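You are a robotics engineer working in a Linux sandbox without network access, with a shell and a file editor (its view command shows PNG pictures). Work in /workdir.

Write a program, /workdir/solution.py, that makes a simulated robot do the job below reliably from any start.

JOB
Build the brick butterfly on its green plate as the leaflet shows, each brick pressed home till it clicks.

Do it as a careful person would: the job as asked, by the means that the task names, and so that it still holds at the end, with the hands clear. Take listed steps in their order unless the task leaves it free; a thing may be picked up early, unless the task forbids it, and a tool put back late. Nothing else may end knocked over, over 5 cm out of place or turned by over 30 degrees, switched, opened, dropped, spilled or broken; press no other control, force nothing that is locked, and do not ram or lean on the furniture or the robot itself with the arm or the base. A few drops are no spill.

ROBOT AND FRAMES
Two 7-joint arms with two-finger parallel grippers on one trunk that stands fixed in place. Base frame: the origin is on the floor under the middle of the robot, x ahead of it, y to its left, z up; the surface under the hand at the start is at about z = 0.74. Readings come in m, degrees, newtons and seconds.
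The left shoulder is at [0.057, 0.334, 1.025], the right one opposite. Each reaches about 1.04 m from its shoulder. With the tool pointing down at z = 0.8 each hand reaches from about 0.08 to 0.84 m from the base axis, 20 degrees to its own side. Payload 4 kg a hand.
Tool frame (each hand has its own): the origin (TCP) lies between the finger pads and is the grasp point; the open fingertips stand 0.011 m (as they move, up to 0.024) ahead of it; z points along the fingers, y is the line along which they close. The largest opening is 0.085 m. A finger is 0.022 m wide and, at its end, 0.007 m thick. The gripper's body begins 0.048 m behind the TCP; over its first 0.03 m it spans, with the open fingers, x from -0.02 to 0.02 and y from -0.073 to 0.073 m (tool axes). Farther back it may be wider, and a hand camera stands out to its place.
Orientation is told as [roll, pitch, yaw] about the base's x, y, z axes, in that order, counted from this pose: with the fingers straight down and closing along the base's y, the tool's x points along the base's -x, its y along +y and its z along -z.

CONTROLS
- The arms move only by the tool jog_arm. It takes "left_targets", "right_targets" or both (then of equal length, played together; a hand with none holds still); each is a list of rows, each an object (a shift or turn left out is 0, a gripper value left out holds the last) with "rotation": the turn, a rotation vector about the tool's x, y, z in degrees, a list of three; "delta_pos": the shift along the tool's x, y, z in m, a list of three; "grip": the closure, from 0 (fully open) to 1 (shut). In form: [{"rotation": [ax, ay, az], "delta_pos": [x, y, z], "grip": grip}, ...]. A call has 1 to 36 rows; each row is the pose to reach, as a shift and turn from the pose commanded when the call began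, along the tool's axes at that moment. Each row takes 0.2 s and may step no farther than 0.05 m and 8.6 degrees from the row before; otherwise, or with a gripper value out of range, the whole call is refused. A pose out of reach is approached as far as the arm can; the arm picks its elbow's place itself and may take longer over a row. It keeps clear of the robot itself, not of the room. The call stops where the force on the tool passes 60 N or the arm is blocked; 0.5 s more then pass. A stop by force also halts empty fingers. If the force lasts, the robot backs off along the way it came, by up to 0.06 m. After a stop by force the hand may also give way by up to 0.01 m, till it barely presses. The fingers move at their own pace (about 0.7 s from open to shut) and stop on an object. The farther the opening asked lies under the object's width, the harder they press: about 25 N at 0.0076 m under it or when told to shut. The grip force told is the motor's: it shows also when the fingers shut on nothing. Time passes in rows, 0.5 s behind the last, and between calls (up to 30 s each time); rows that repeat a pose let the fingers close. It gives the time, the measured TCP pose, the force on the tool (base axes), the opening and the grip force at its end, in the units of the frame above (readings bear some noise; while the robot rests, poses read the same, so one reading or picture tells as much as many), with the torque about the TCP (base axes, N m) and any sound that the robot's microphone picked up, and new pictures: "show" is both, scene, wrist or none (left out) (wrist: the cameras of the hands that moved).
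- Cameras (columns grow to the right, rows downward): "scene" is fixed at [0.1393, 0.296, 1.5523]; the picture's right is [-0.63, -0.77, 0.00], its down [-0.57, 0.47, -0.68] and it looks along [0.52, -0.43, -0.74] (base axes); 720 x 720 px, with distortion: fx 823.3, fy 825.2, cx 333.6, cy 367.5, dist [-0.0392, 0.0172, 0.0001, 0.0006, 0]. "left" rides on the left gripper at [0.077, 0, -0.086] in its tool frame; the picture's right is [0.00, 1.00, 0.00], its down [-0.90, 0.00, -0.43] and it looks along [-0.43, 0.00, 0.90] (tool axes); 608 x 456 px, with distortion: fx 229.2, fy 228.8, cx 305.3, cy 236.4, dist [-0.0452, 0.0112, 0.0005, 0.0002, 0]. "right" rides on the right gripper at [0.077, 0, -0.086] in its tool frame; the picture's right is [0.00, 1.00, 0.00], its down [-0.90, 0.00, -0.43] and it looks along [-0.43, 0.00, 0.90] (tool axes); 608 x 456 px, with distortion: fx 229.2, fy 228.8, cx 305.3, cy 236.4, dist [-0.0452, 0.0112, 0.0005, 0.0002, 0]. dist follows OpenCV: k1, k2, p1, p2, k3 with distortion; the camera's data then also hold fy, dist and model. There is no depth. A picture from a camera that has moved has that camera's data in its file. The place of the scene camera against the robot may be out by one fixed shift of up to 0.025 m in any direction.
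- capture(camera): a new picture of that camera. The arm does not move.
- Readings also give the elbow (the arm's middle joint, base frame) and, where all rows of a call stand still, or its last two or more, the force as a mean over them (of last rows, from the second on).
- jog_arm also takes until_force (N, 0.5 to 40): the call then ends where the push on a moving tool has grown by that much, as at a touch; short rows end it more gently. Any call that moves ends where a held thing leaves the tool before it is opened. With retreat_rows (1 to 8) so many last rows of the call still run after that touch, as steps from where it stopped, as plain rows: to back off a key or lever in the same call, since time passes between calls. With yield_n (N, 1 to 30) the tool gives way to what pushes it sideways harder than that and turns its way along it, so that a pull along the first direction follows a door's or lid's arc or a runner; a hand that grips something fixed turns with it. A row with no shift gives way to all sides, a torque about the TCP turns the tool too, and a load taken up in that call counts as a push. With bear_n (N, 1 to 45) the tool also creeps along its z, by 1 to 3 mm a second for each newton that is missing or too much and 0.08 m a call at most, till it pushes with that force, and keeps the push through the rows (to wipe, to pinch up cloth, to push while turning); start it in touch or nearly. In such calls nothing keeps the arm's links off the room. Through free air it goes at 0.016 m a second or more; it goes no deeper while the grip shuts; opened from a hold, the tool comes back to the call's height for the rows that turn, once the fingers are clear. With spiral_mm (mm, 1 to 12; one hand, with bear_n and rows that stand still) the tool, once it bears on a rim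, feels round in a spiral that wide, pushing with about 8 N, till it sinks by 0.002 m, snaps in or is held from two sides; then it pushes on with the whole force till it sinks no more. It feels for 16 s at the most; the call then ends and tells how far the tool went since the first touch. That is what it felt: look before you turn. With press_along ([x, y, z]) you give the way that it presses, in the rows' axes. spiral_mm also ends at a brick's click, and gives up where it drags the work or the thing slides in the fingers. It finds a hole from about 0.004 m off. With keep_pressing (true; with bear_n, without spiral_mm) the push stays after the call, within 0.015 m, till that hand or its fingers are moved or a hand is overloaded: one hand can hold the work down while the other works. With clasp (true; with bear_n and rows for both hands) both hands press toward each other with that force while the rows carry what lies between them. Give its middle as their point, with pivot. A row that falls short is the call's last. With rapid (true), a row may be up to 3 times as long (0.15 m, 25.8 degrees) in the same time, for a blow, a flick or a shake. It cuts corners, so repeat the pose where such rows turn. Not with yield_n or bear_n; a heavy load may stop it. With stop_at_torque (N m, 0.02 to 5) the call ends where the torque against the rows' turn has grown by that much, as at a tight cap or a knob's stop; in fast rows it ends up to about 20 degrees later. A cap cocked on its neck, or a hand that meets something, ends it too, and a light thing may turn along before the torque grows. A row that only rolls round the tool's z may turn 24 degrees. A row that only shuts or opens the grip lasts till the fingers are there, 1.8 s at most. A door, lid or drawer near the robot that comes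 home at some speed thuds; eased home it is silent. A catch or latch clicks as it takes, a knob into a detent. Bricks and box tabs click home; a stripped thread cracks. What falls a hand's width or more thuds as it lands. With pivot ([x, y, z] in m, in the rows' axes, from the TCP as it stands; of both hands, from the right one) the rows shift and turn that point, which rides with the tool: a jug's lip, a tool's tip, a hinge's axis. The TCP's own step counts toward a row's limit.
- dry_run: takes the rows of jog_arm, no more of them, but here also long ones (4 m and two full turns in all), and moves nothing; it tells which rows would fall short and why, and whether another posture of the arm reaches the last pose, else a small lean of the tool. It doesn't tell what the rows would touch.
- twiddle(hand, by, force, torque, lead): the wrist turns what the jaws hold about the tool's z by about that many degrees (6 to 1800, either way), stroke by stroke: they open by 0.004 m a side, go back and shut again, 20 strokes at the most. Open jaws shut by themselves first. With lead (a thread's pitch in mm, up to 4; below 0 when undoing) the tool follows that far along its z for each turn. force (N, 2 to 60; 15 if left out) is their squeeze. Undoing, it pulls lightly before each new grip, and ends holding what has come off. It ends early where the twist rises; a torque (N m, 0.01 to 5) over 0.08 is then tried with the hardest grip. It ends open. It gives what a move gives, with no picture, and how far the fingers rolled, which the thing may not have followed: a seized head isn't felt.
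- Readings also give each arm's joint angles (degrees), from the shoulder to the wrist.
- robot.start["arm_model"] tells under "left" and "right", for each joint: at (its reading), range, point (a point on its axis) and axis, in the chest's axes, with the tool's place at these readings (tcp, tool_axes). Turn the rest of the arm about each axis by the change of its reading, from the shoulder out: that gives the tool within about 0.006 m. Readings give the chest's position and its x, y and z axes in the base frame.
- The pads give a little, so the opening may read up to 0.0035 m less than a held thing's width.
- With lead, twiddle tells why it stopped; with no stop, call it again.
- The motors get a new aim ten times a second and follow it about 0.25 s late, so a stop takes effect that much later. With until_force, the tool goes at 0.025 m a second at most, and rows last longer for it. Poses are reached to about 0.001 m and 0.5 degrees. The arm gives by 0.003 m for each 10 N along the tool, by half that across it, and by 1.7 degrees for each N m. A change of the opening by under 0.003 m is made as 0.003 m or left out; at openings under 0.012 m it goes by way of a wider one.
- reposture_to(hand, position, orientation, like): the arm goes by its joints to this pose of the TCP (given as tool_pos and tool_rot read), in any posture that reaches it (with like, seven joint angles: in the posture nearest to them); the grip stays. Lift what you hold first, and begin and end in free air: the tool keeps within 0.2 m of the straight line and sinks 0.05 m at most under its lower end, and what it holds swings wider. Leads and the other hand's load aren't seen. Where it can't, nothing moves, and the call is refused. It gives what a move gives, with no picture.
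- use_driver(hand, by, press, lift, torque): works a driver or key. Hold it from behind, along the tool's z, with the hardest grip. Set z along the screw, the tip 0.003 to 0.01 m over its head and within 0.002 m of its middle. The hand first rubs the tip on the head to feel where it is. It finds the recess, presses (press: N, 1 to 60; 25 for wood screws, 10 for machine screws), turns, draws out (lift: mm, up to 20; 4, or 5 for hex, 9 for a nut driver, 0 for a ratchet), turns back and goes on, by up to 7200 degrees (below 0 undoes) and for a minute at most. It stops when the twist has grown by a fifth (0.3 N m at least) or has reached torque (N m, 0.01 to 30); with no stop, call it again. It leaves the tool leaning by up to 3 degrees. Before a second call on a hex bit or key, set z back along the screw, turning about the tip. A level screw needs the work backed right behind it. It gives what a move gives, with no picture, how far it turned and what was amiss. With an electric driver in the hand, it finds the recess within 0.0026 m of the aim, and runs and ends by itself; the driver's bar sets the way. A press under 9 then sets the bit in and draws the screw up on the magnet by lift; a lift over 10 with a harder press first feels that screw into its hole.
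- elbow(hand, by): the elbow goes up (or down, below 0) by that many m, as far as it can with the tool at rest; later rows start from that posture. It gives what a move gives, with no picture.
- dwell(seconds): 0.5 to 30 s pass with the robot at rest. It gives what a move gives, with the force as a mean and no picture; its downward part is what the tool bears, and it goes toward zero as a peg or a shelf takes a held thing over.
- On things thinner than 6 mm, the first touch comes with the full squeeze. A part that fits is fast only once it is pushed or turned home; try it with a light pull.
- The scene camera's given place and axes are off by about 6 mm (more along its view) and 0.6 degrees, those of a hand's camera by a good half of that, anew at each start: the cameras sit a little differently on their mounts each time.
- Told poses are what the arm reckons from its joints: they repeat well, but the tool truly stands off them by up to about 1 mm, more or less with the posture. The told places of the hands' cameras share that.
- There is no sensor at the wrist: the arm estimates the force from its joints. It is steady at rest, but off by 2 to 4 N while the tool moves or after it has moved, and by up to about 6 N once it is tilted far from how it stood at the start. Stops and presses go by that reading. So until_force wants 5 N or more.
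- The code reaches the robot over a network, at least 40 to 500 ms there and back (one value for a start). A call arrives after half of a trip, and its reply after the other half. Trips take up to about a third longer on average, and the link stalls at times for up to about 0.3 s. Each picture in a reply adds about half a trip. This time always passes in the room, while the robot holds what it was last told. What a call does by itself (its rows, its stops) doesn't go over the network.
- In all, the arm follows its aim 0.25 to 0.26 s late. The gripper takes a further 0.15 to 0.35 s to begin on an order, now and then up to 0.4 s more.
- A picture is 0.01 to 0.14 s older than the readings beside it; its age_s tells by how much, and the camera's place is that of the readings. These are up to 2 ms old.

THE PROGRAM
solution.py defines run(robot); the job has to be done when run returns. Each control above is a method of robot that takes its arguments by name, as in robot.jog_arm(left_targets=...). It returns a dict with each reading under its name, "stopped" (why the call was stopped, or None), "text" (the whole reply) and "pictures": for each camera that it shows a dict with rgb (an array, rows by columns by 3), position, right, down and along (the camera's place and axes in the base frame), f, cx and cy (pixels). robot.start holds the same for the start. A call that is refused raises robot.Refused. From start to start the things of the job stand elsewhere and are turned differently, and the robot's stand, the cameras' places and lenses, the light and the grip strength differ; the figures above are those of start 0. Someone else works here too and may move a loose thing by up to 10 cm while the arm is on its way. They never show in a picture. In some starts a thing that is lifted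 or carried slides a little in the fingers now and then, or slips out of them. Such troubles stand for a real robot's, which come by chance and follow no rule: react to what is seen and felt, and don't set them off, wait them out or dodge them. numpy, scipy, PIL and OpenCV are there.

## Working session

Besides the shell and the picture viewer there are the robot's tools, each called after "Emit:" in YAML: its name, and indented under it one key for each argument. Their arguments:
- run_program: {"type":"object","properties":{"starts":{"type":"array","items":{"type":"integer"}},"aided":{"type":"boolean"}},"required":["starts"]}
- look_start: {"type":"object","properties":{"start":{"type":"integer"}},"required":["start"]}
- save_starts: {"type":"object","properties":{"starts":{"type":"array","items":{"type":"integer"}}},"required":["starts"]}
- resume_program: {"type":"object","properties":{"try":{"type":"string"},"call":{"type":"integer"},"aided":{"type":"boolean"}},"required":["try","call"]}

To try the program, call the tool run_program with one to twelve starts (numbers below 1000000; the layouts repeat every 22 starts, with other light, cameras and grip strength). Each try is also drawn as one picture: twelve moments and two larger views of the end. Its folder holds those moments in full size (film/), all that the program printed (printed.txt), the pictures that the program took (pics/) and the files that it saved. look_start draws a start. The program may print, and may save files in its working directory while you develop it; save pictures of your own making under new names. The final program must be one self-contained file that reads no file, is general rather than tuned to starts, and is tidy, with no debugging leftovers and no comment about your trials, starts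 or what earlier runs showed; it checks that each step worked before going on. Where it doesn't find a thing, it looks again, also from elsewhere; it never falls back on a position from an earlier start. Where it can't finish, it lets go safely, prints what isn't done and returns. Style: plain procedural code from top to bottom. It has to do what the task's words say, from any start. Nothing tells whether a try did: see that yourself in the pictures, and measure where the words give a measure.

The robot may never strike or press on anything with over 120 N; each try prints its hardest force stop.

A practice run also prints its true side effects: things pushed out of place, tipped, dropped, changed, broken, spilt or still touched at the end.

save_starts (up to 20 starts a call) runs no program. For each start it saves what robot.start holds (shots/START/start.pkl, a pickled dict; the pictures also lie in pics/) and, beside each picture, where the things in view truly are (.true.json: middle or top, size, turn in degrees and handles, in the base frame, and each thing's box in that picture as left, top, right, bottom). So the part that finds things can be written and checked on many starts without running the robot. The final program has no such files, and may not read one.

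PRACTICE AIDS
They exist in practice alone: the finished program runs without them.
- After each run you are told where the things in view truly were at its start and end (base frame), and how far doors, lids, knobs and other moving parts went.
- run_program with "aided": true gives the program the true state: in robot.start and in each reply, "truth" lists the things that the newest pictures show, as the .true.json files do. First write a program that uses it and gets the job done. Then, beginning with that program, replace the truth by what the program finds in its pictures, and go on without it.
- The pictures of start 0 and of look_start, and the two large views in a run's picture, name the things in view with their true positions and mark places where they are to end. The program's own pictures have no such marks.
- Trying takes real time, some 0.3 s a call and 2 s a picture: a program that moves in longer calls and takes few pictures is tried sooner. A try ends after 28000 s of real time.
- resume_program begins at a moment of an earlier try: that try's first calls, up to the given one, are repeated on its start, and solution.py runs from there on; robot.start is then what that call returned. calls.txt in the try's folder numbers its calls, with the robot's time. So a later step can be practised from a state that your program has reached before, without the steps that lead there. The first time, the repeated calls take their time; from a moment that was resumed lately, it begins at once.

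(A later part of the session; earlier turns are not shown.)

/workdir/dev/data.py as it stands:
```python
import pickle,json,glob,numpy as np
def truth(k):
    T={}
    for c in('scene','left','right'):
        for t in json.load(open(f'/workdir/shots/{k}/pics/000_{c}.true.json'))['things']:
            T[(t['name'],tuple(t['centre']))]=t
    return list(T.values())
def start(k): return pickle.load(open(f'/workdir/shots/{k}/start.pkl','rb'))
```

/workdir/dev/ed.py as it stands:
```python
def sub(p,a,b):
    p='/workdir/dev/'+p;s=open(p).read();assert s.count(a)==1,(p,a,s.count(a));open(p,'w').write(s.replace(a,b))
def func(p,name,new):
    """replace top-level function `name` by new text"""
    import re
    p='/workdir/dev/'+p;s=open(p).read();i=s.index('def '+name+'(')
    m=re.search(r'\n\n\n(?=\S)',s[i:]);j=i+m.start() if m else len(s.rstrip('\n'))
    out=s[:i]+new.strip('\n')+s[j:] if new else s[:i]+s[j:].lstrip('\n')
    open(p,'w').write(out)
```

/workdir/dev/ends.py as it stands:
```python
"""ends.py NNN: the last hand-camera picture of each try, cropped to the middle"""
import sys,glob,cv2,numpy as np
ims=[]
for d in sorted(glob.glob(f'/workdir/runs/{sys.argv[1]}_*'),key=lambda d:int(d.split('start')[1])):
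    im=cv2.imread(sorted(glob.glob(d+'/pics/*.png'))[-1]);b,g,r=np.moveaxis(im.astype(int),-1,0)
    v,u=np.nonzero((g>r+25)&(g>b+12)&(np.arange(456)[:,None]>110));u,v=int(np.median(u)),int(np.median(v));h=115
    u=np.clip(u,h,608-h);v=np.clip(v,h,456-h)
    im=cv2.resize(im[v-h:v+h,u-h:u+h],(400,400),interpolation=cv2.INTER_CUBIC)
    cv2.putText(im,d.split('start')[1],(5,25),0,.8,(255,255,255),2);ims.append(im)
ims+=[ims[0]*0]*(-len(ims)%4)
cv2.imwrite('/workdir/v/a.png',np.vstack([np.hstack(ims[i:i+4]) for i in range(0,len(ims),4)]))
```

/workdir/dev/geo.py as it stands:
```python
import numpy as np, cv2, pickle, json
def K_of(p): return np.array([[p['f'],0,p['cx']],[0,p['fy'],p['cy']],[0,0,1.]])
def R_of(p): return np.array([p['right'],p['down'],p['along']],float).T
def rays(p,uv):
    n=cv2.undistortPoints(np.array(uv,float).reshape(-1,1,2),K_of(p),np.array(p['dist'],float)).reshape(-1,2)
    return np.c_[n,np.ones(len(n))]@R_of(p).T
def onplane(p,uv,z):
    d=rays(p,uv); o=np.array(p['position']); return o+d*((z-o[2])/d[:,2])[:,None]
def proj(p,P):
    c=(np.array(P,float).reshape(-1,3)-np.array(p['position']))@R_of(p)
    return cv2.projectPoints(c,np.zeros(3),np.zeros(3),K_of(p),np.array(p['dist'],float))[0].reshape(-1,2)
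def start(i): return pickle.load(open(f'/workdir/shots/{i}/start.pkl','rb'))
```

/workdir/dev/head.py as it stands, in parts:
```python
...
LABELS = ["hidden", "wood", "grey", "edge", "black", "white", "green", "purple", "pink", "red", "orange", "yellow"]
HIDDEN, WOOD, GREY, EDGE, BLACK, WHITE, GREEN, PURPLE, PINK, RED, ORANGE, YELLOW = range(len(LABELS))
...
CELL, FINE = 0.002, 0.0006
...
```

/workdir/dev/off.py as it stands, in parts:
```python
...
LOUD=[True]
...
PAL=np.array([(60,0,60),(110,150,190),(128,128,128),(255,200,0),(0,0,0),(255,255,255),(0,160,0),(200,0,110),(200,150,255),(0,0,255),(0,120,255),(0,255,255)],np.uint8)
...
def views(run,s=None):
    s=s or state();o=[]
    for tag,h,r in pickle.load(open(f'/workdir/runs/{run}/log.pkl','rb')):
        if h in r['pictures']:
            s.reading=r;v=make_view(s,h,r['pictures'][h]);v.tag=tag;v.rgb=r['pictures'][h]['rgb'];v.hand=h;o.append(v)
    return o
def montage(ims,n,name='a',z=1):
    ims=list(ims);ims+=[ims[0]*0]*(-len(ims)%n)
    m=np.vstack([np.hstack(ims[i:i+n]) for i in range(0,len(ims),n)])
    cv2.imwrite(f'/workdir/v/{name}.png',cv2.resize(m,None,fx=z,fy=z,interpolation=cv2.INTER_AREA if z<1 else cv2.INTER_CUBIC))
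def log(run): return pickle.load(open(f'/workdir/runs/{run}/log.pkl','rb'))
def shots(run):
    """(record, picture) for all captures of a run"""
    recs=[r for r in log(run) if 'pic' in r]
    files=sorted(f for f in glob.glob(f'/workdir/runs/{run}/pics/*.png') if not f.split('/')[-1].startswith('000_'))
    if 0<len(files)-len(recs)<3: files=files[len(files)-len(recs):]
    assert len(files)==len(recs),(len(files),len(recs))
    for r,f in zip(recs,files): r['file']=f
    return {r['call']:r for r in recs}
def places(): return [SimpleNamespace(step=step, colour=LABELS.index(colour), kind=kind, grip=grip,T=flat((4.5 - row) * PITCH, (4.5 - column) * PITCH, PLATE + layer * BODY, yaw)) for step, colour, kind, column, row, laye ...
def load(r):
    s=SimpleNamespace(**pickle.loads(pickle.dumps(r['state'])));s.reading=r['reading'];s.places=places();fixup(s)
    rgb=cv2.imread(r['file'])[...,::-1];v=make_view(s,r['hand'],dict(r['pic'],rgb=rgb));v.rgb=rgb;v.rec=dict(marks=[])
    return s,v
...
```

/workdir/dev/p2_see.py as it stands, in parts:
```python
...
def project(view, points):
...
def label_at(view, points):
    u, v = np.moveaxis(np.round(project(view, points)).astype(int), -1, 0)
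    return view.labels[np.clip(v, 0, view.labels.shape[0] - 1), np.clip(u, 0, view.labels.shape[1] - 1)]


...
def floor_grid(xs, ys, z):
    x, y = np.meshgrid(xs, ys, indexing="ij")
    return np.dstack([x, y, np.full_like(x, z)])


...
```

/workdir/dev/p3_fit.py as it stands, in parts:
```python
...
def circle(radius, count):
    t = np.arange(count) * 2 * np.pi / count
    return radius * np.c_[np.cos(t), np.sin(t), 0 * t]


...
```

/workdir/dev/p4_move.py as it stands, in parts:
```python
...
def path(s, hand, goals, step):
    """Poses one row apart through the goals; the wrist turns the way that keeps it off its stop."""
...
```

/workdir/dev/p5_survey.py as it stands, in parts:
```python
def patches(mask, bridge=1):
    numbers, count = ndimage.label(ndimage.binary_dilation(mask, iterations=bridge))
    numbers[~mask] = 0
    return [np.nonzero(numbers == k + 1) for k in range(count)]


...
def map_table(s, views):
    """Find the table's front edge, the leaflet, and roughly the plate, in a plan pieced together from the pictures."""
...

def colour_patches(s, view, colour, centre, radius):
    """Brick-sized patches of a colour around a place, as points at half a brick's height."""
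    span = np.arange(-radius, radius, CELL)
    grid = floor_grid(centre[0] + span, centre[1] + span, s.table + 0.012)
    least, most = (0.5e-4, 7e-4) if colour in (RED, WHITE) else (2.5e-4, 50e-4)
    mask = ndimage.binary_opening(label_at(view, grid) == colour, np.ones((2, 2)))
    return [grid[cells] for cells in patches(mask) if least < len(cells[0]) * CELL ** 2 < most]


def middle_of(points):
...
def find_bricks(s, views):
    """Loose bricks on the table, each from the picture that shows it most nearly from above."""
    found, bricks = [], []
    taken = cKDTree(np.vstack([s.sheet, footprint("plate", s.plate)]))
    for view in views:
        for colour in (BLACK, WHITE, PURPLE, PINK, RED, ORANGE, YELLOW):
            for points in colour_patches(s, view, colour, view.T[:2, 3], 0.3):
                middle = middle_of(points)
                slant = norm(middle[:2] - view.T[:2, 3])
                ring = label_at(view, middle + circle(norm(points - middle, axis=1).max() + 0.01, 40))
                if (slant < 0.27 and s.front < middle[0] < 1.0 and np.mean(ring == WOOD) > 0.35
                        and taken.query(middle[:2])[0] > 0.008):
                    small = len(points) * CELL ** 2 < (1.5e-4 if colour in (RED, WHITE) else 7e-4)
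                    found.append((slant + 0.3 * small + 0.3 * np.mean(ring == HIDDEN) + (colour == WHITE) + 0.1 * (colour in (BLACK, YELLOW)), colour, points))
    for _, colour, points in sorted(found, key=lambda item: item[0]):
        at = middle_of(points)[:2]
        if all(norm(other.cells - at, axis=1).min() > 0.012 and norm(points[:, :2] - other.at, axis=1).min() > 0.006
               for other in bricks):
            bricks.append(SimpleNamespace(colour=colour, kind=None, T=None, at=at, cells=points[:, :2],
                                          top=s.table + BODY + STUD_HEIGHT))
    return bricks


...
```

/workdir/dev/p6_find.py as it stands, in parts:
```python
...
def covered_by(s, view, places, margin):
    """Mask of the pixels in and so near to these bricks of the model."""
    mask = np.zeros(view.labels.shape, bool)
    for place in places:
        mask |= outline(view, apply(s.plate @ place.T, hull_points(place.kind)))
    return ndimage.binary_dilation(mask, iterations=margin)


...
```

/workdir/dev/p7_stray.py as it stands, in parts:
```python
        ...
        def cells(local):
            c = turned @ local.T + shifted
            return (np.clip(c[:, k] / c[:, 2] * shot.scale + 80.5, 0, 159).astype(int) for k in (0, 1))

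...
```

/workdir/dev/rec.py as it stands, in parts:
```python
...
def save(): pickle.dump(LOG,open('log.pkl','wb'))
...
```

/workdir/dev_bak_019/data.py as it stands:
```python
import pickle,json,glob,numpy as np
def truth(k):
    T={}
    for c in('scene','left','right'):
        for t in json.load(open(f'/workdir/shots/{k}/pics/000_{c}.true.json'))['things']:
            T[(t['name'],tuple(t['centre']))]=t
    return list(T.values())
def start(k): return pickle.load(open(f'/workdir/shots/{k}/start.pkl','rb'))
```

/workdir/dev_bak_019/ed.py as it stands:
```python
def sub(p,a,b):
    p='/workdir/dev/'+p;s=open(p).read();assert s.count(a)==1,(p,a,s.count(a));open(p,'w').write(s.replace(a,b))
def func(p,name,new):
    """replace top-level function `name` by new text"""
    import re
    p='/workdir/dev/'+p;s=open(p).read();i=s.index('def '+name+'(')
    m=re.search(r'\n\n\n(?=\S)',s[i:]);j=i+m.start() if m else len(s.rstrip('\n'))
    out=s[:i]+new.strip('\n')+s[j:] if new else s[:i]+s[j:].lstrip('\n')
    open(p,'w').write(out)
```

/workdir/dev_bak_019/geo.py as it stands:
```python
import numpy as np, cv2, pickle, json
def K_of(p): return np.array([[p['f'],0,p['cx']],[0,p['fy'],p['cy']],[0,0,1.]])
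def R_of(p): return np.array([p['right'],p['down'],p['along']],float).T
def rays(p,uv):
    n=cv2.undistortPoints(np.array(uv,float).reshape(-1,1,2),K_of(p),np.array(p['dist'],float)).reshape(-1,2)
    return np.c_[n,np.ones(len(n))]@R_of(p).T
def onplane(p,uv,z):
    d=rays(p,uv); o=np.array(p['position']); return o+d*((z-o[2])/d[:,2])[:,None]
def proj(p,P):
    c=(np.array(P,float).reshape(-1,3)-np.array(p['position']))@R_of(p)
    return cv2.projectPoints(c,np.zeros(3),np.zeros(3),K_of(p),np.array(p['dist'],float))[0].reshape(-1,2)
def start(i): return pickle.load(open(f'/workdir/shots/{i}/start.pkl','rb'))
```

View /workdir/runs/024_start40/film.png

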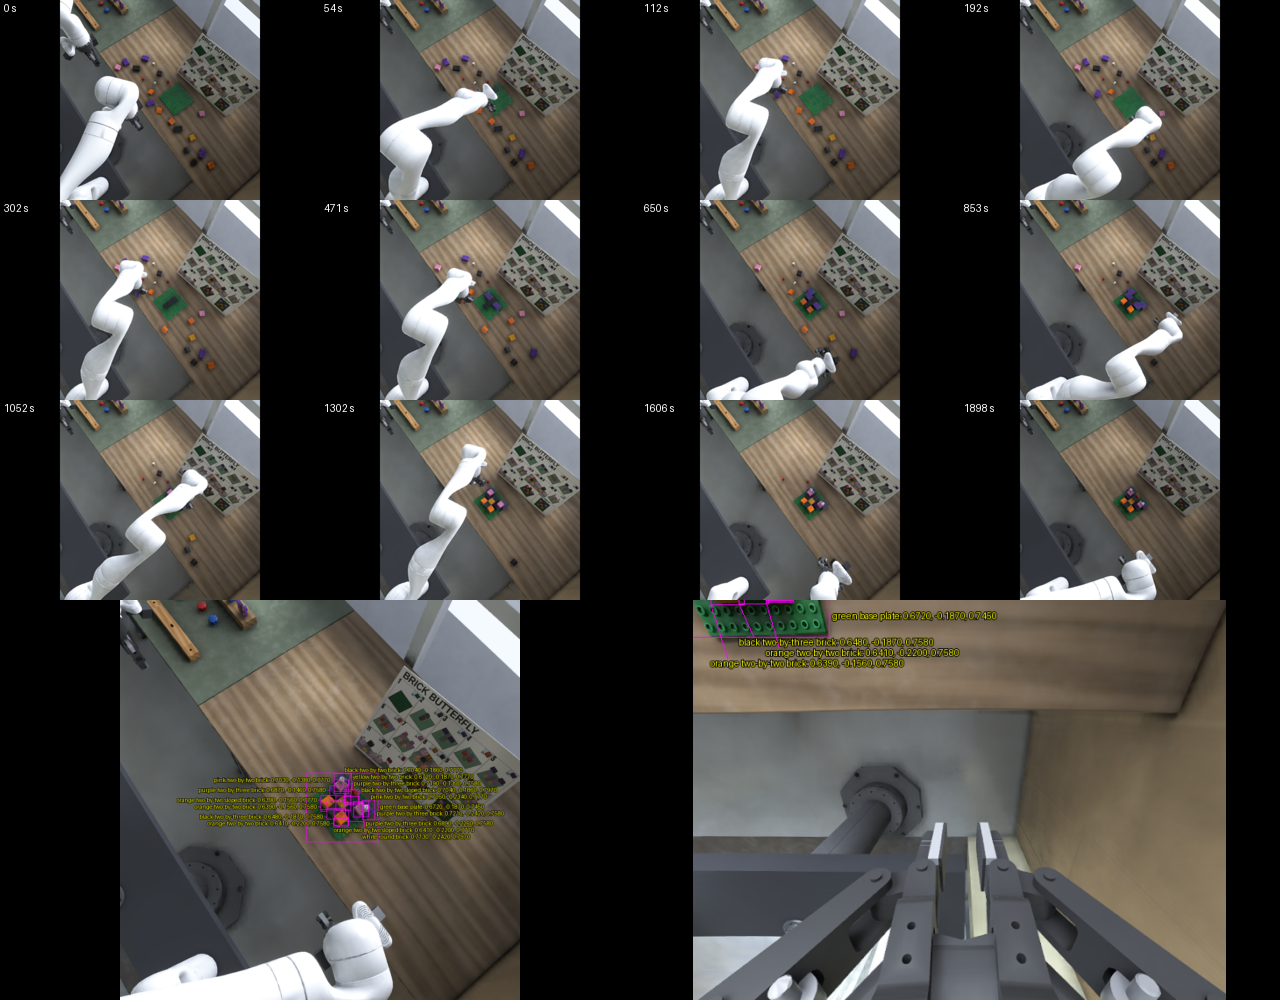

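```bash
cd /workdir/dev && python - <<'E'
from ed import *
sub('ends.py',"sorted(glob.glob(d+'/pics/*.png'))[-1]","max(glob.glob(d+'/pics/*.png'),key=lambda f:int(f.split('/')[-1].split('_')[0]))")
sub('ends.py',"u,v=int(np.median(u)),int(np.median(v));h=115","u,v=int(np.median(u)),int(np.median(v))-65;h=130")
sub('off.py',"files=sorted(f for f in glob.glob(f'/workdir/runs/{run}/pics/*.png') if not f.split('/')[-1].startswith('000_'))","files=sorted((f for f in glob.glob(f'/workdir/runs/{run}/pics/*.png') if not f.split('/')[-1].startswith('000_')),key=lambda f:int(f.split('/')[-1].split('_')[0]))")
E
python ends.py 024; cd ..; awk -F'[][ ]' '$2>=598 && $2<=622' runs/024_start40/out.txt | cut -c1-150; awk -F'[][ ]' '$2>=715 && $2<=880' runs/024_start40/out.txt | grep -v 'plate \[\|stage' | cut -c1-260
```

```text
[598 t1189]   ON TOP 4.0 -1
[604 t1198]   held free [-0.17 -2.15  1.94] [ 1.39  0.05 -0.45] 0.97 firm [ 1.39  0.18 32.12] [-0.01 -0.01  0.27] 0.77
[604 t1198]   plate [ 673.39 -187.91  740.06    0.06    0.05    1.74] share 0.81 wrong 0
[607 t1201]   held free [-0.33 -2.35  2.27] [ 1.75  0.08 -0.38] 0.90 firm [ 1.52  0.28 32.14] [-0.01 -0.02  0.21] 0.77
[607 t1201]   plate [ 673.39 -187.85  740.01    0.07    0.08    1.69] share 0.87 wrong 0
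[610 t1206]     stage 2 h 3.0 F [-0.6 -2.   6.5] xy [-0.4   0.28] r 0.63 -1
[611 t1208]     stage 12 h 0.3 F [-0.6 -1.  11.1] xy [-0.4   0.18] r 0.63 0
[612 t1210]   PRESS 2x2 [-0.6  0. ] off [-0.15  0.08] h 0.3 CLICK
[613 t1211]     ! right heard: pop off 0.3
[615 t1213]   plate [ 672.63 -187.51  740.13    0.06   -0.05    1.62] share 0.83 wrong 0
[617 t1219]     stage 2 h 0.7 F [ 0.2 -1.5  2. ] xy [-0.49 -0.33] r 0.63 -1
[618 t1221]     stage 12 h 0.3 F [-1.7 -1.  10.3] xy [-0.79 -0.33] r 0.63 0
[619 t1222]   ON TOP 0.3 0
[620 t1224] result None
[718 t1422]   PRESS round [0. 0.] off [-0.27 -0.23] h 0.4 CLICK
[719 t1424] result None
[722 t1429] ===== 17 black slope
[724 t1436]   identify black | slope [ 559.7 -545.4  739.6  -84.5] sc 5.8 cov 8.6 sh 0.63 st [14 15] | slope [ 560.8 -545.   739.7    5.6] sc 4.5 cov 8.0 sh 0.55 st [ 1 19]
[727 t1445]   identify black | slope [790.1 401.4 739.5  91.1] sc 2.1 cov 0.1 sh 0.24 st [7 6] | slope [790.9 404.6 739.2  16.5] sc 1.3 cov 1.0 sh 0.30 st [3 1]
[733 t1455]   study black ['slope'] [775.16 392.36 750.5 ] 3
[733 t1455]   make out black | slope [794. 405. 757.] up [-0.03 -0.99  0.11] sc 7.9 sh 0.34 | slope [775. 406. 755.] up [-0.07  0.98 -0.2 ] sc 6.5 sh 0.23
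[756 t1501] survey 4 front 0.4960000000000001 red 745,-63 red 628,49 black 558,-544 black 762,392
[758 t1507]   identify black | slope [ 560.1 -545.6  738.9  -85.1] sc 7.0 cov 10.5 sh 0.84 st [13 19] | 2x2 [ 560.2 -545.7  739.     5.3] sc 5.1 cov 10.6 sh 0.57 st [-1 13  0 19]
[760 t1513]   identify black | slope [ 559.6 -545.6  739.1  -84.8] sc 5.9 cov 8.2 sh 0.67 st [16 17] | 2x2 [ 559.6 -545.6  738.7    4.6] sc 4.0 cov 7.4 sh 0.45 st [ 0 18  0 18]
[763 t1522]   identify black | slope [764.1 403.5 739.1 158.8] sc 2.1 cov 1.1 sh 0.37 st [1 6] | slope [777.8 401.1 739.1  91. ] sc 2.1 cov 0.1 sh 0.26 st [7 5]
[769 t1533]   study black ['slope'] [762.46 392.27 750.5 ] 3
[769 t1533]   make out black | slope [788. 404. 756.] up [-0.   -1.    0.07] sc 7.3 sh 0.34 | slope [784. 405. 758.] up [-0.03 -1.    0.08] sc 7.0 sh 0.32
[814 t1623] survey 3 front 0.4960000000000001 red 628,50 red 745,-62 black 557,-545
[816 t1629]   identify black | slope [ 560.1 -545.7  738.7  -85.2] sc 7.3 cov 10.9 sh 0.86 st [15 17] | 2x2 [ 560.  -545.7  738.6    4.8] sc 5.3 cov 10.9 sh 0.57 st [-1 15  1 17]
[816 t1629] ferry black slope [ 0.56 -0.55]  ('right', '-0', '0.048 0.49')
[819 t1639]   pick right [ 560.13 -545.71  765.12  180.      0.    -85.19] short 0.5 width 0.0317 of 0.0315 41.2
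[822 t1646]   put down [ 635.   -542.5   765.6   180.      0.    -19.78] lean 0 short -0.5
[824 t1650] ferry black slope [ 0.64 -0.54]  ('right', '0', '0.048 0.08')
[827 t1656]   pick right [ 635.05 -542.5   765.12  180.      0.    -19.8 ] short 0.1 width 0.0317 of 0.0315 40.2
[830 t1663]   put down [ 619.   -614.5   765.2   180.      0.    -26.48] lean -0 short -0.5
[834 t1669]   identify black | slope [ 619.6 -614.4  739.5  -27. ] sc 7.3 cov 11.8 sh 0.83 st [16 13] | 2x2 [ 619.3 -614.5  739.2   62. ] sc 6.0 cov 11.9 sh 0.65 st [ 1 16  0 12]
[837 t1675]   pick right [ 619.55 -614.41  770.82  180.      0.    -27.03] short -0.5 width 0.0317 of 0.0315 41.4
[839 t1680]     ! right stopped in row 12 (right hand): the held thing left the tool; the commanded pose is now the measured one off 212.7
[842 t1683] result lost
[867 t1732] survey 4 front 0.4960000000000001 red 746,-61 red 628,48 black 625,-493 black 756,393
[877 t1751]   identify black | slope [ 630.1 -495.   739.5   -6.4] sc 5.8 cov 7.0 sh 0.75 st [12 13] | slope [ 614.1 -493.1  739.2  173.5] sc 4.8 cov 4.2 sh 0.65 st [13 12]
[879 t1754]   identify black | slope [ 630.3 -494.9  739.6   -6.4] sc 5.7 cov 6.6 sh 0.77 st [12 10] | slope [ 614.  -493.   739.2  173.2] sc 4.9 cov 4.2 sh 0.69 st [11 14]
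```

View /workdir/v/a.png

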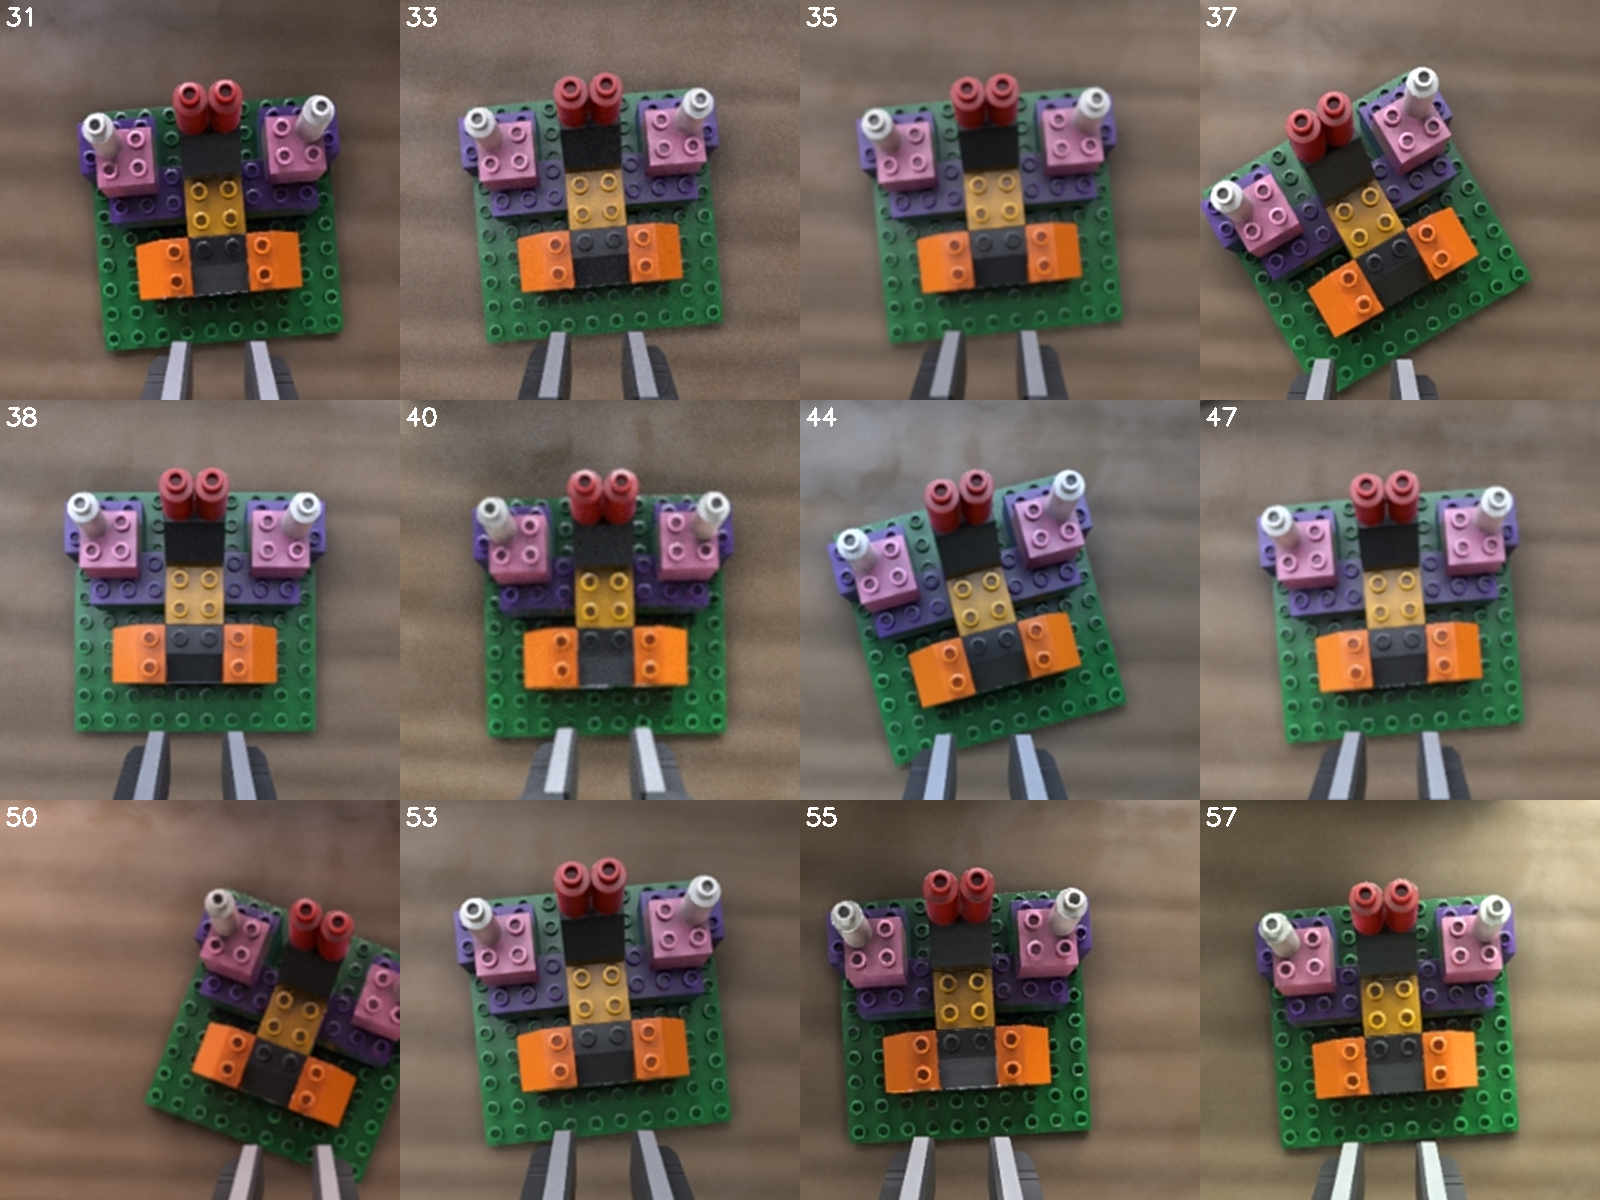

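```bash
cd /workdir/dev && cat > v2.py <<'E'
"""v2.py run:call:x,y,z ...  whole pictures with a cross at the point"""
from off import *
ims=[]
for a in sys.argv[1:]:
    run,c,p=a.split(':');sh=shots(run);c=min(sh,key=lambda k:abs(k-int(c)));s,v=load(sh[c]);uv=project(v,np.array(p.split(','),float)/1000).astype(int)
    im=np.ascontiguousarray(v.rgb[...,::-1]);cv2.circle(im,tuple(map(int,uv)),25,(0,255,255),1);cv2.putText(im,f'{run} {c}',(5,20),0,.6,(0,255,255),1)
    ims.append(np.vstack([im,PAL[v.labels]]))
montage(ims,len(ims),z=.85)
E
python v2.py 024_start40:727:775,392,750 024_start31:99:607,404,750 024_start53:61:480,-126,750; grep -h "survey\|study" ../runs/024_start53/out.txt | cut -c1-420 | head -3
```

```text
[26 t50] survey 22 front 0.4900000000000001 orange 736,88 red 572,282 pink 725,-384 purple 602,-502 red 653,263 purple 563,-196 orange 732,-610 orange 588,-253 pink 581,175 orange 819,-370 black 578,94 purple 710,171 purple 838,146 yellow 577,-579 black 774,251 black 599,-432 black 699,-437 black 792,-620 black 490,-94 black 490,-14 white 644,-79 white 614,36
[67 t146]   study black ['2x2', '2x3', 'slope'] [490.  -94.1 751.2] 4
[91 t202] survey 20 front 0.4960000000000001 orange 548,-318 orange 735,86 red 573,283 pink 723,-379 purple 597,-500 red 651,263 purple 560,-191 orange 729,-605 pink 582,175 orange 814,-366 black 577,95 purple 711,171 purple 839,145 yellow 573,-574 black 698,-437 black 774,252 black 594,-432 black 788,-615 white 643,-77 white 614,33
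```

View /workdir/v/a.png

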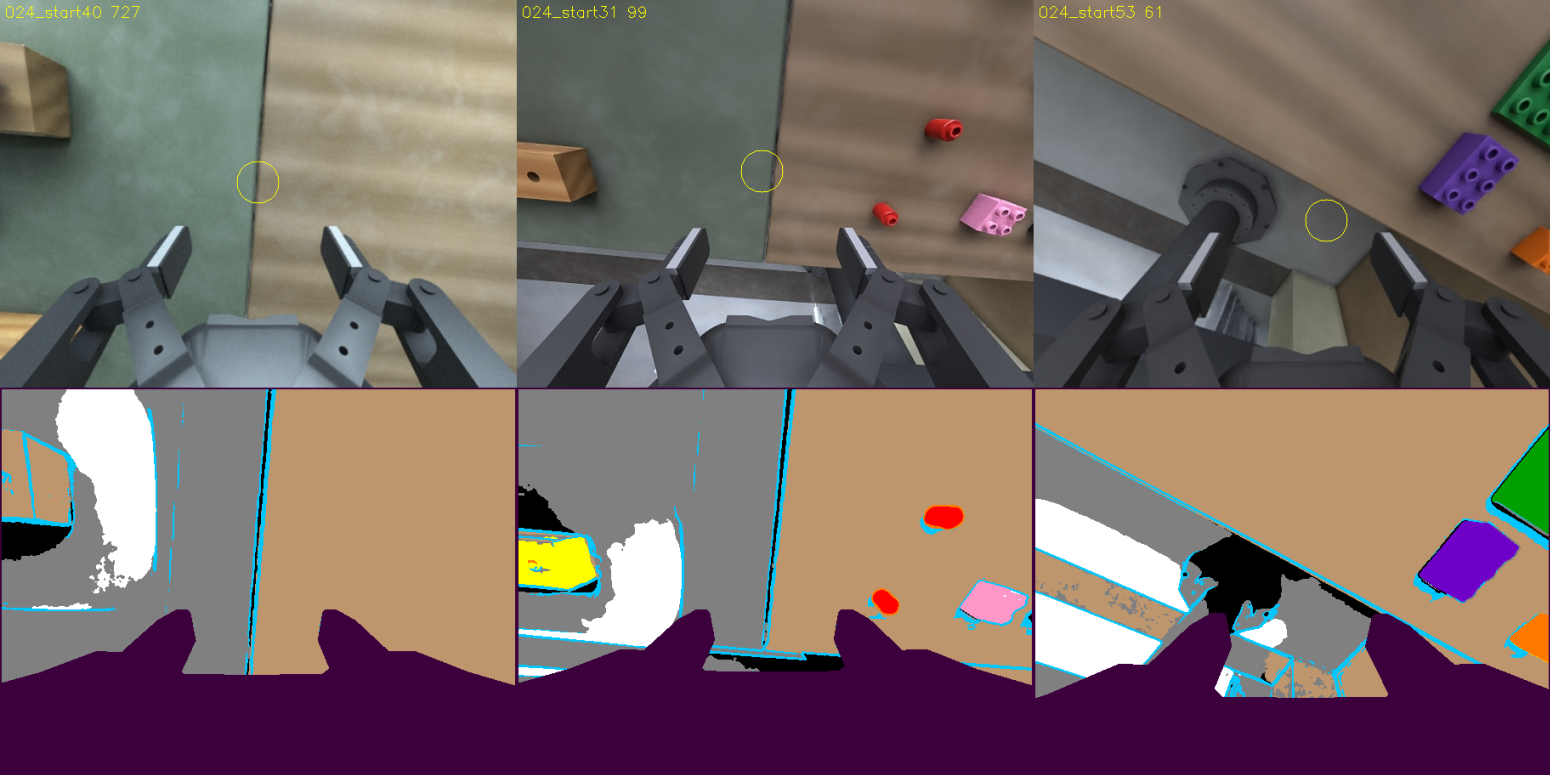

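```bash
cd /workdir/dev && cat > t8.py <<'E'
"""replays the surveys of runs; prints those whose counts by colour differ from what is still to be built"""
from off import *
import re,collections
LOUD[0]=False;n=bad=0
for pre in sys.argv[1:]:
  for d in sorted(glob.glob(f'/workdir/runs/{pre}_*')):
    run=d.split('/')[-1]
    try: sh=shots(run)
    except AssertionError: continue
    calls=sorted(sh)
    for l in open(d+'/out.txt'):
        m=re.match(r'\[(\d+) t\d+\] survey',l)
        if not m: continue
        c=int(m[1]);before=[k for k in calls if k<=c];i=max(j for j,k in enumerate(before) if sh[k]['hand']=='left')
        views=[load(sh[k])[1] for k in before[i-3:i+7]]
        s,_=load(sh[min(k for k in calls if k>c)]);map_table(s,views)
        for view in views: view.labels[covered_by(s,view,s.built,4 if view.calibrated else 12)]=HIDDEN
        B=find_bricks(s,views);got=collections.Counter(LABELS[b.colour] for b in B);want=collections.Counter(LABELS[p.colour] for p in s.places[len(s.built):]);n+=1
        if got!=want:
            bad+=1;print(run,c,'extra',dict(got-want),'missing',dict(want-got),'lost' if s.lost else '',[(b.at*1000).round().tolist() for b in B if LABELS[b.colour] in got-want])
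print(n,bad)
E
python t8.py 020 023 024 2>&1 | cut -c1-220; python - <<'E'
from ed import *
func('p5_survey.py','colour_patches','''def colour_patches(s, view, colour, centre, radius):
    """Brick-sized patches of a colour around a place, as points at half a brick's height. Dark seams don't count."""
    span = np.arange(-radius, radius, CELL)
    grid = floor_grid(centre[0] + span, centre[1] + span, s.table + 0.012)
    least, most = (0.5e-4, 7e-4) if colour in (RED, WHITE) else (2.5e-4, 50e-4)
    mask = ndimage.binary_opening(label_at(view, grid) == colour, np.ones((2, 2)))
    sized = [grid[cells] for cells in patches(mask) if least < len(cells[0]) * CELL ** 2 < most]
    return [points for points in sized if colour != BLACK or min(cv2.minAreaRect(np.float32(points[:, :2]))[1]) > 0.013]
''')
sub('p5_survey.py','s.front < middle[0] < 1.0','s.front + 0.005 < middle[0] < 1.0')
E
echo AFTER; python t8.py 020 023 024 2>&1 | cut -c1-220
```

```text
< truncated: earlier output is in /tmp/bash_jobs.1000/026a54c45510/stdout >
1} missing {}  [[544.0, -293.0], [572.0, 116.0], [579.0, -428.0], [775.0, 391.0]]
020_start30 862 extra {} missing {'red': 1}  []
020_start30 918 extra {'black': 1} missing {'red': 1}  [[915.0, 488.0]]
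023_start0 26 extra {'black': 1} missing {}  [[567.0, -555.0], [741.0, -464.0], [542.0, -251.0], [591.0, -55.0], [687.0, -640.0], [742.0, 393.0]]
023_start0 279 extra {'black': 2} missing {} lost [[566.0, -558.0], [741.0, -467.0], [540.0, -254.0], [693.0, 390.0], [860.0, 390.0]]
023_start0 487 extra {'black': 3} missing {'yellow': 1} lost [[740.0, -466.0], [541.0, -255.0], [738.0, 392.0], [676.0, 392.0], [859.0, 392.0]]
023_start0 613 extra {'black': 1} missing {} lost [[741.0, -468.0], [752.0, 389.0]]
023_start14 26 extra {'black': 1} missing {}  [[642.0, 255.0], [608.0, -574.0], [608.0, -443.0], [668.0, -596.0], [718.0, 193.0], [733.0, 387.0]]
023_start14 448 extra {'black': 1} missing {} lost [[672.0, -411.0], [716.0, 196.0], [663.0, -597.0], [680.0, 392.0]]
023_start14 587 extra {'black': 1} missing {} lost [[663.0, -597.0], [690.0, 394.0]]
023_start14 709 extra {'black': 1} missing {} lost [[703.0, -322.0], [732.0, 391.0]]
023_start17 26 extra {'black': 1} missing {}  [[573.0, -338.0], [769.0, -345.0], [758.0, -63.0], [811.0, 65.0], [666.0, -419.0], [715.0, 335.0]]
023_start17 741 extra {} missing {'white': 1} lost []
023_start26 26 extra {'black': 1} missing {}  [[727.0, -96.0], [612.0, 52.0], [598.0, -256.0], [631.0, -624.0], [640.0, -505.0], [752.0, 348.0]]
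023_start26 400 extra {'black': 1} missing {} lost [[726.0, -95.0], [575.0, -411.0], [626.0, -623.0], [742.0, 344.0]]
023_start26 498 extra {} missing {'yellow': 1} lost []
023_start26 686 extra {} missing {'white': 1} lost []
023_start29 117 extra {} missing {'black': 1} lost []
023_start29 192 extra {'black': 1} missing {} lost [[545.0, -293.0], [571.0, 116.0], [578.0, -427.0], [920.0, 394.0], [768.0, 394.0]]
023_start29 240 extra {'white': 1} missing {'black': 1}  [[686.0, 251.0], [649.0, -51.0], [727.0, 216.0]]
023_start29 270 extra {} missing {'black': 1} lost []
023_start29 308 extra {} missing {'black': 1} lost []
023_start29 346 extra {} missing {'black': 1} lost []
023_start30 505 extra {'black': 1} missing {} lost [[575.0, -49.0], [710.0, -316.0], [888.0, 489.0]]
024_start31 26 extra {'black': 3} missing {}  [[580.0, 98.0], [778.0, 257.0], [596.0, -432.0], [789.0, -615.0], [696.0, -437.0], [614.0, 392.0], [864.0, 392.0], [759.0, 393.0]]
024_start31 128 extra {'black': 3} missing {}  [[580.0, 96.0], [697.0, -437.0], [779.0, 253.0], [789.0, -615.0], [922.0, 392.0], [669.0, 393.0], [772.0, 392.0]]
024_start31 735 extra {'black': 2} missing {} lost [[925.0, 393.0], [767.0, 393.0]]
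024_start37 26 extra {'black': 1} missing {}  [[705.0, -283.0], [565.0, 244.0], [550.0, -262.0], [674.0, -363.0], [668.0, 163.0], [953.0, 394.0]]
024_start37 168 extra {'black': 2} missing {} lost [[706.0, -284.0], [672.0, -360.0], [670.0, 159.0], [929.0, 394.0], [783.0, 394.0]]
024_start37 235 extra {'black': 2} missing {} lost [[705.0, -285.0], [666.0, 163.0], [672.0, -362.0], [905.0, 395.0], [767.0, 395.0]]
024_start38 26 extra {'black': 1} missing {}  [[589.0, -108.0], [741.0, -380.0], [614.0, -553.0], [706.0, -18.0], [577.0, -704.0], [716.0, 338.0]]
024_start40 26 extra {'black': 1} missing {}  [[563.0, -544.0], [610.0, -340.0], [738.0, 19.0], [633.0, 140.0], [577.0, -467.0], [756.0, 393.0]]
024_start40 330 extra {'black': 1} missing {}  [[558.0, -546.0], [737.0, 16.0], [573.0, -466.0], [775.0, 392.0]]
024_start40 756 extra {'black': 1} missing {}  [[558.0, -545.0], [762.0, 392.0]]
024_start40 867 extra {'black': 1} missing {} lost [[626.0, -493.0], [756.0, 393.0]]
024_start53 26 extra {'black': 2} missing {}  [[578.0, 95.0], [774.0, 252.0], [600.0, -433.0], [699.0, -438.0], [792.0, -621.0], [490.0, -94.0], [491.0, -15.0]]
024_start55 26 extra {'black': 1} missing {}  [[566.0, -321.0], [658.0, -506.0], [678.0, 231.0], [772.0, -614.0], [662.0, -606.0], [763.0, 393.0]]
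106 55
AFTER
Still running in the background as job /tmp/bash_jobs.1000/026a54c45510 (pid 6010).
```

```bash
sed -n '/^AFTER/,$p' /tmp/bash_jobs.1000/026a54c45510/stdout
```

```text
AFTER
020_start29 334 extra {'white': 1} missing {}  [[644.0, -50.0], [686.0, 253.0], [728.0, 215.0]]
020_start30 862 extra {} missing {'red': 1}  []
020_start30 918 extra {} missing {'red': 1}  []
023_start0 487 extra {} missing {'yellow': 1} lost []
023_start17 123 extra {} missing {'black': 1} lost []
023_start17 741 extra {} missing {'white': 1} lost []
023_start26 498 extra {} missing {'yellow': 1} lost []
023_start26 686 extra {} missing {'white': 1} lost []
023_start29 117 extra {} missing {'black': 1} lost []
023_start29 192 extra {} missing {'black': 1} lost []
023_start29 240 extra {'white': 1} missing {'black': 1}  [[686.0, 251.0], [649.0, -51.0], [727.0, 216.0]]
023_start29 270 extra {} missing {'black': 1} lost []
023_start29 308 extra {} missing {'black': 1} lost []
023_start29 346 extra {} missing {'black': 1} lost []
106 14
```

```bash
cd /workdir && cat dev/leaf.py; ls shots | tr '\n' ' '; ls shots/0 shots/0/pics; python - <<'E'
import json,glob
for n in (0,5,13):
    t=json.load(open(glob.glob(f'/workdir/shots/{n}/pics/*scene*.true.json')[0]))
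    t=t['things'] if isinstance(t,dict) else t
    print(n,[(k['name']) for k in t if 'brick' not in k['name']], set().union(*[k.keys() for k in t]))
E
ls v | head -40
```

```text
from geo import *
P=pickle.load(open('../runs/005_start3/P.pkl','rb'))
A=np.array([0.8382,-0.0764,0.74]);B=np.array([0.959,-0.4869,0.74])
e=(B-A)/np.linalg.norm(B-A);n=np.cross([0,0,1],e)
up=n*0.5+np.array([0,0,0.866])
uvs=[(u,v) for v in (0.235,0.15,0.065) for u in ((0.045,0.125,0.21,0.29,0.375) if v!=0.15 else (0.375,0.29,0.21,0.125,0.045))]
out={}
for p,(u,v) in zip(P[1:],uvs):
    g=np.linspace(-0.055,0.055,660)
    U,V=np.meshgrid(u+g,v-g-0.003)
    X=A+U[...,None]*e+V[...,None]*up
    m=proj(p,X).reshape(660,660,2).astype(np.float32)
    im=cv2.remap(p['rgb'],m[...,0],m[...,1],cv2.INTER_LANCZOS4)
    im=(np.clip(im/255.*1.3,0,1)**0.7*255).astype(np.uint8)
    out[(v,u)]=im[...,::-1]
ks=sorted(out,key=lambda k:(-k[0],k[1]))
ims=[out[k] for k in ks]
cv2.imwrite('../v/L0.png',np.vstack([np.hstack(ims[0:3]),np.hstack(ims[3:6])]))
cv2.imwrite('../v/L1.png',np.vstack([np.hstack(ims[6:9]),np.hstack(ims[9:12])]))
cv2.imwrite('../v/L2.png',np.hstack(ims[12:15]))
0 1 10 11 12 13 14 15 16 17 18 19 2 20 21 22 23 3 4 5 6 7 8 9 shots/0:
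pics
start.pkl

shots/0/pics:
000_left.json
000_left.png
000_left.true.json
000_right.json
000_right.png
000_right.true.json
000_scene.json
000_scene.png
000_scene.true.json
0 ['green base plate'] {'box', 'tilt', 'centre', 'size', 'foot_top_z', 'yaw', 'name'}
5 ['green base plate'] {'box', 'tilt', 'centre', 'size', 'foot_top_z', 'yaw', 'name'}
13 ['green base plate'] {'box', 'tilt', 'centre', 'size', 'foot_top_z', 'yaw', 'name'}
L0.png
L1.png
L2.png
a.png
b.png
c.png
leaf0.png
m0.png
m1.png
m2.png
m3.png
r0.png
```

```bash
cd /workdir && cat > dev/leaf2.py <<'E'
import cv2,numpy as np
ref=cv2.imread('shots/0/pics/000_scene.png');cv2.imwrite('v/b.png',ref)
def up(n): return cv2.resize(cv2.imread(f'shots/{n}/pics/000_scene.png'),None,fx=2,fy=2,interpolation=cv2.INTER_CUBIC)
def mask(im):
    m=np.zeros(im.shape[:2],np.uint8);m[150:950,750:]=255;return m
S=cv2.SIFT_create(contrastThreshold=.01);R=up(0);k0,d0=S.detectAndCompute(R,mask(R));out=[]
for n in range(22):
    im=up(n);k,d=S.detectAndCompute(im,mask(im));m=[a for a,b in cv2.BFMatcher().knnMatch(d,d0,k=2) if a.distance<.85*b.distance]
    H,inl=cv2.findHomography(np.float32([k[a.queryIdx].pt for a in m]),np.float32([k0[a.trainIdx].pt for a in m]),cv2.RANSAC,2.5)
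    out.append(cv2.warpPerspective(im,H,(1440,1440)));print(n,int(inl.sum()),end='; ')
np.save('/tmp/leaf.npy',np.array(out))
E
python dev/leaf2.py
```

```text
0 2440; 1 7; 2 7; 3 24; 4 13; 5 8; 6 22; 7 23; 8 45; 9 6; 10 3; 11 19; 12 24; 13 18; 14 13; 15 0; 16 8; 17 26; 18 6; 19 10; 20 36; 21 7; 
```

View /workdir/start0/pics/000_scene.png

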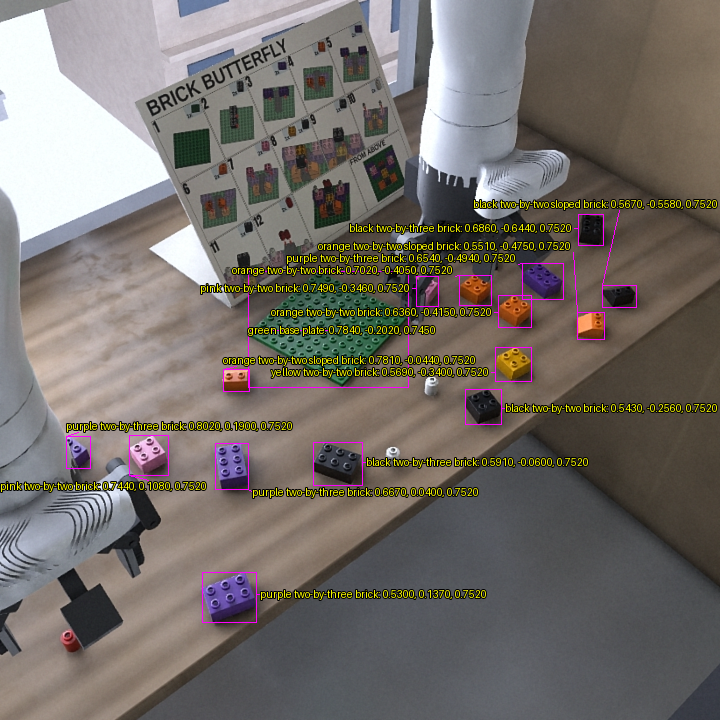

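```bash
cd /workdir/dev && cat > leaf2.py <<'E'
from off import *
import os
ims={}
for d in sorted(glob.glob('/workdir/runs/02[0-9]_*')+glob.glob('/workdir/runs/01[4-9]_*'))[::-1]:
    n=int(d.split('start')[1])%22
    if n in ims or not os.path.exists(d+'/log.pkl'): continue
    try: sh=shots(d.split('/')[-1]);calls=sorted(sh)[:10];views=[load(sh[k])[1] for k in calls]
    except Exception as e: continue
    if [sh[k]['hand'] for k in calls].count('left')!=4: continue
    grid=floor_grid(np.arange(1.15,.85,-.001),np.arange(-.1,-.7,-.001),.76);best=None
    for v in views[6:9]:
        g=ndimage.binary_closing(label_at(v,grid)>=GREEN,iterations=3)
        P=[grid[c].mean(0) for c in patches(g) if len(c[0])>900 and (label_at(v,grid[c])==GREEN).mean()>.3]
        if not P: continue
        x0=min(p[0] for p in P);p=min((p for p in P),key=lambda p:p[1]+1.5*(p[0]-x0));u,w=project(v,p)
        if best is None or p[1]<best[0][1]-.03 or abs(p[1]-best[0][1])<.03 and abs(u-304)<abs(best[2]-304): best=(p,v,u,w)
    if best is None: continue
    p,v,u,w=best;u=int(np.clip(u-20,75,533));w=int(np.clip(w,45,400))
    im=cv2.resize(np.ascontiguousarray(v.rgb[w-45:w+45,u-75:u+55,::-1]),None,fx=3,fy=3,interpolation=cv2.INTER_CUBIC)
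    im=(np.clip(im/np.percentile(im,97),0,1)**.7*255).astype(np.uint8);cv2.putText(im,str(n),(5,25),0,.8,(0,0,255),2);ims[n]=im
print(sorted(ims));montage([ims[k] for k in sorted(ims)],4)
E
python leaf2.py
```

```text
[0, 1, 2, 3, 4, 5, 6, 7, 8, 9, 10, 11, 12, 13, 14, 15, 16, 17, 18]
```

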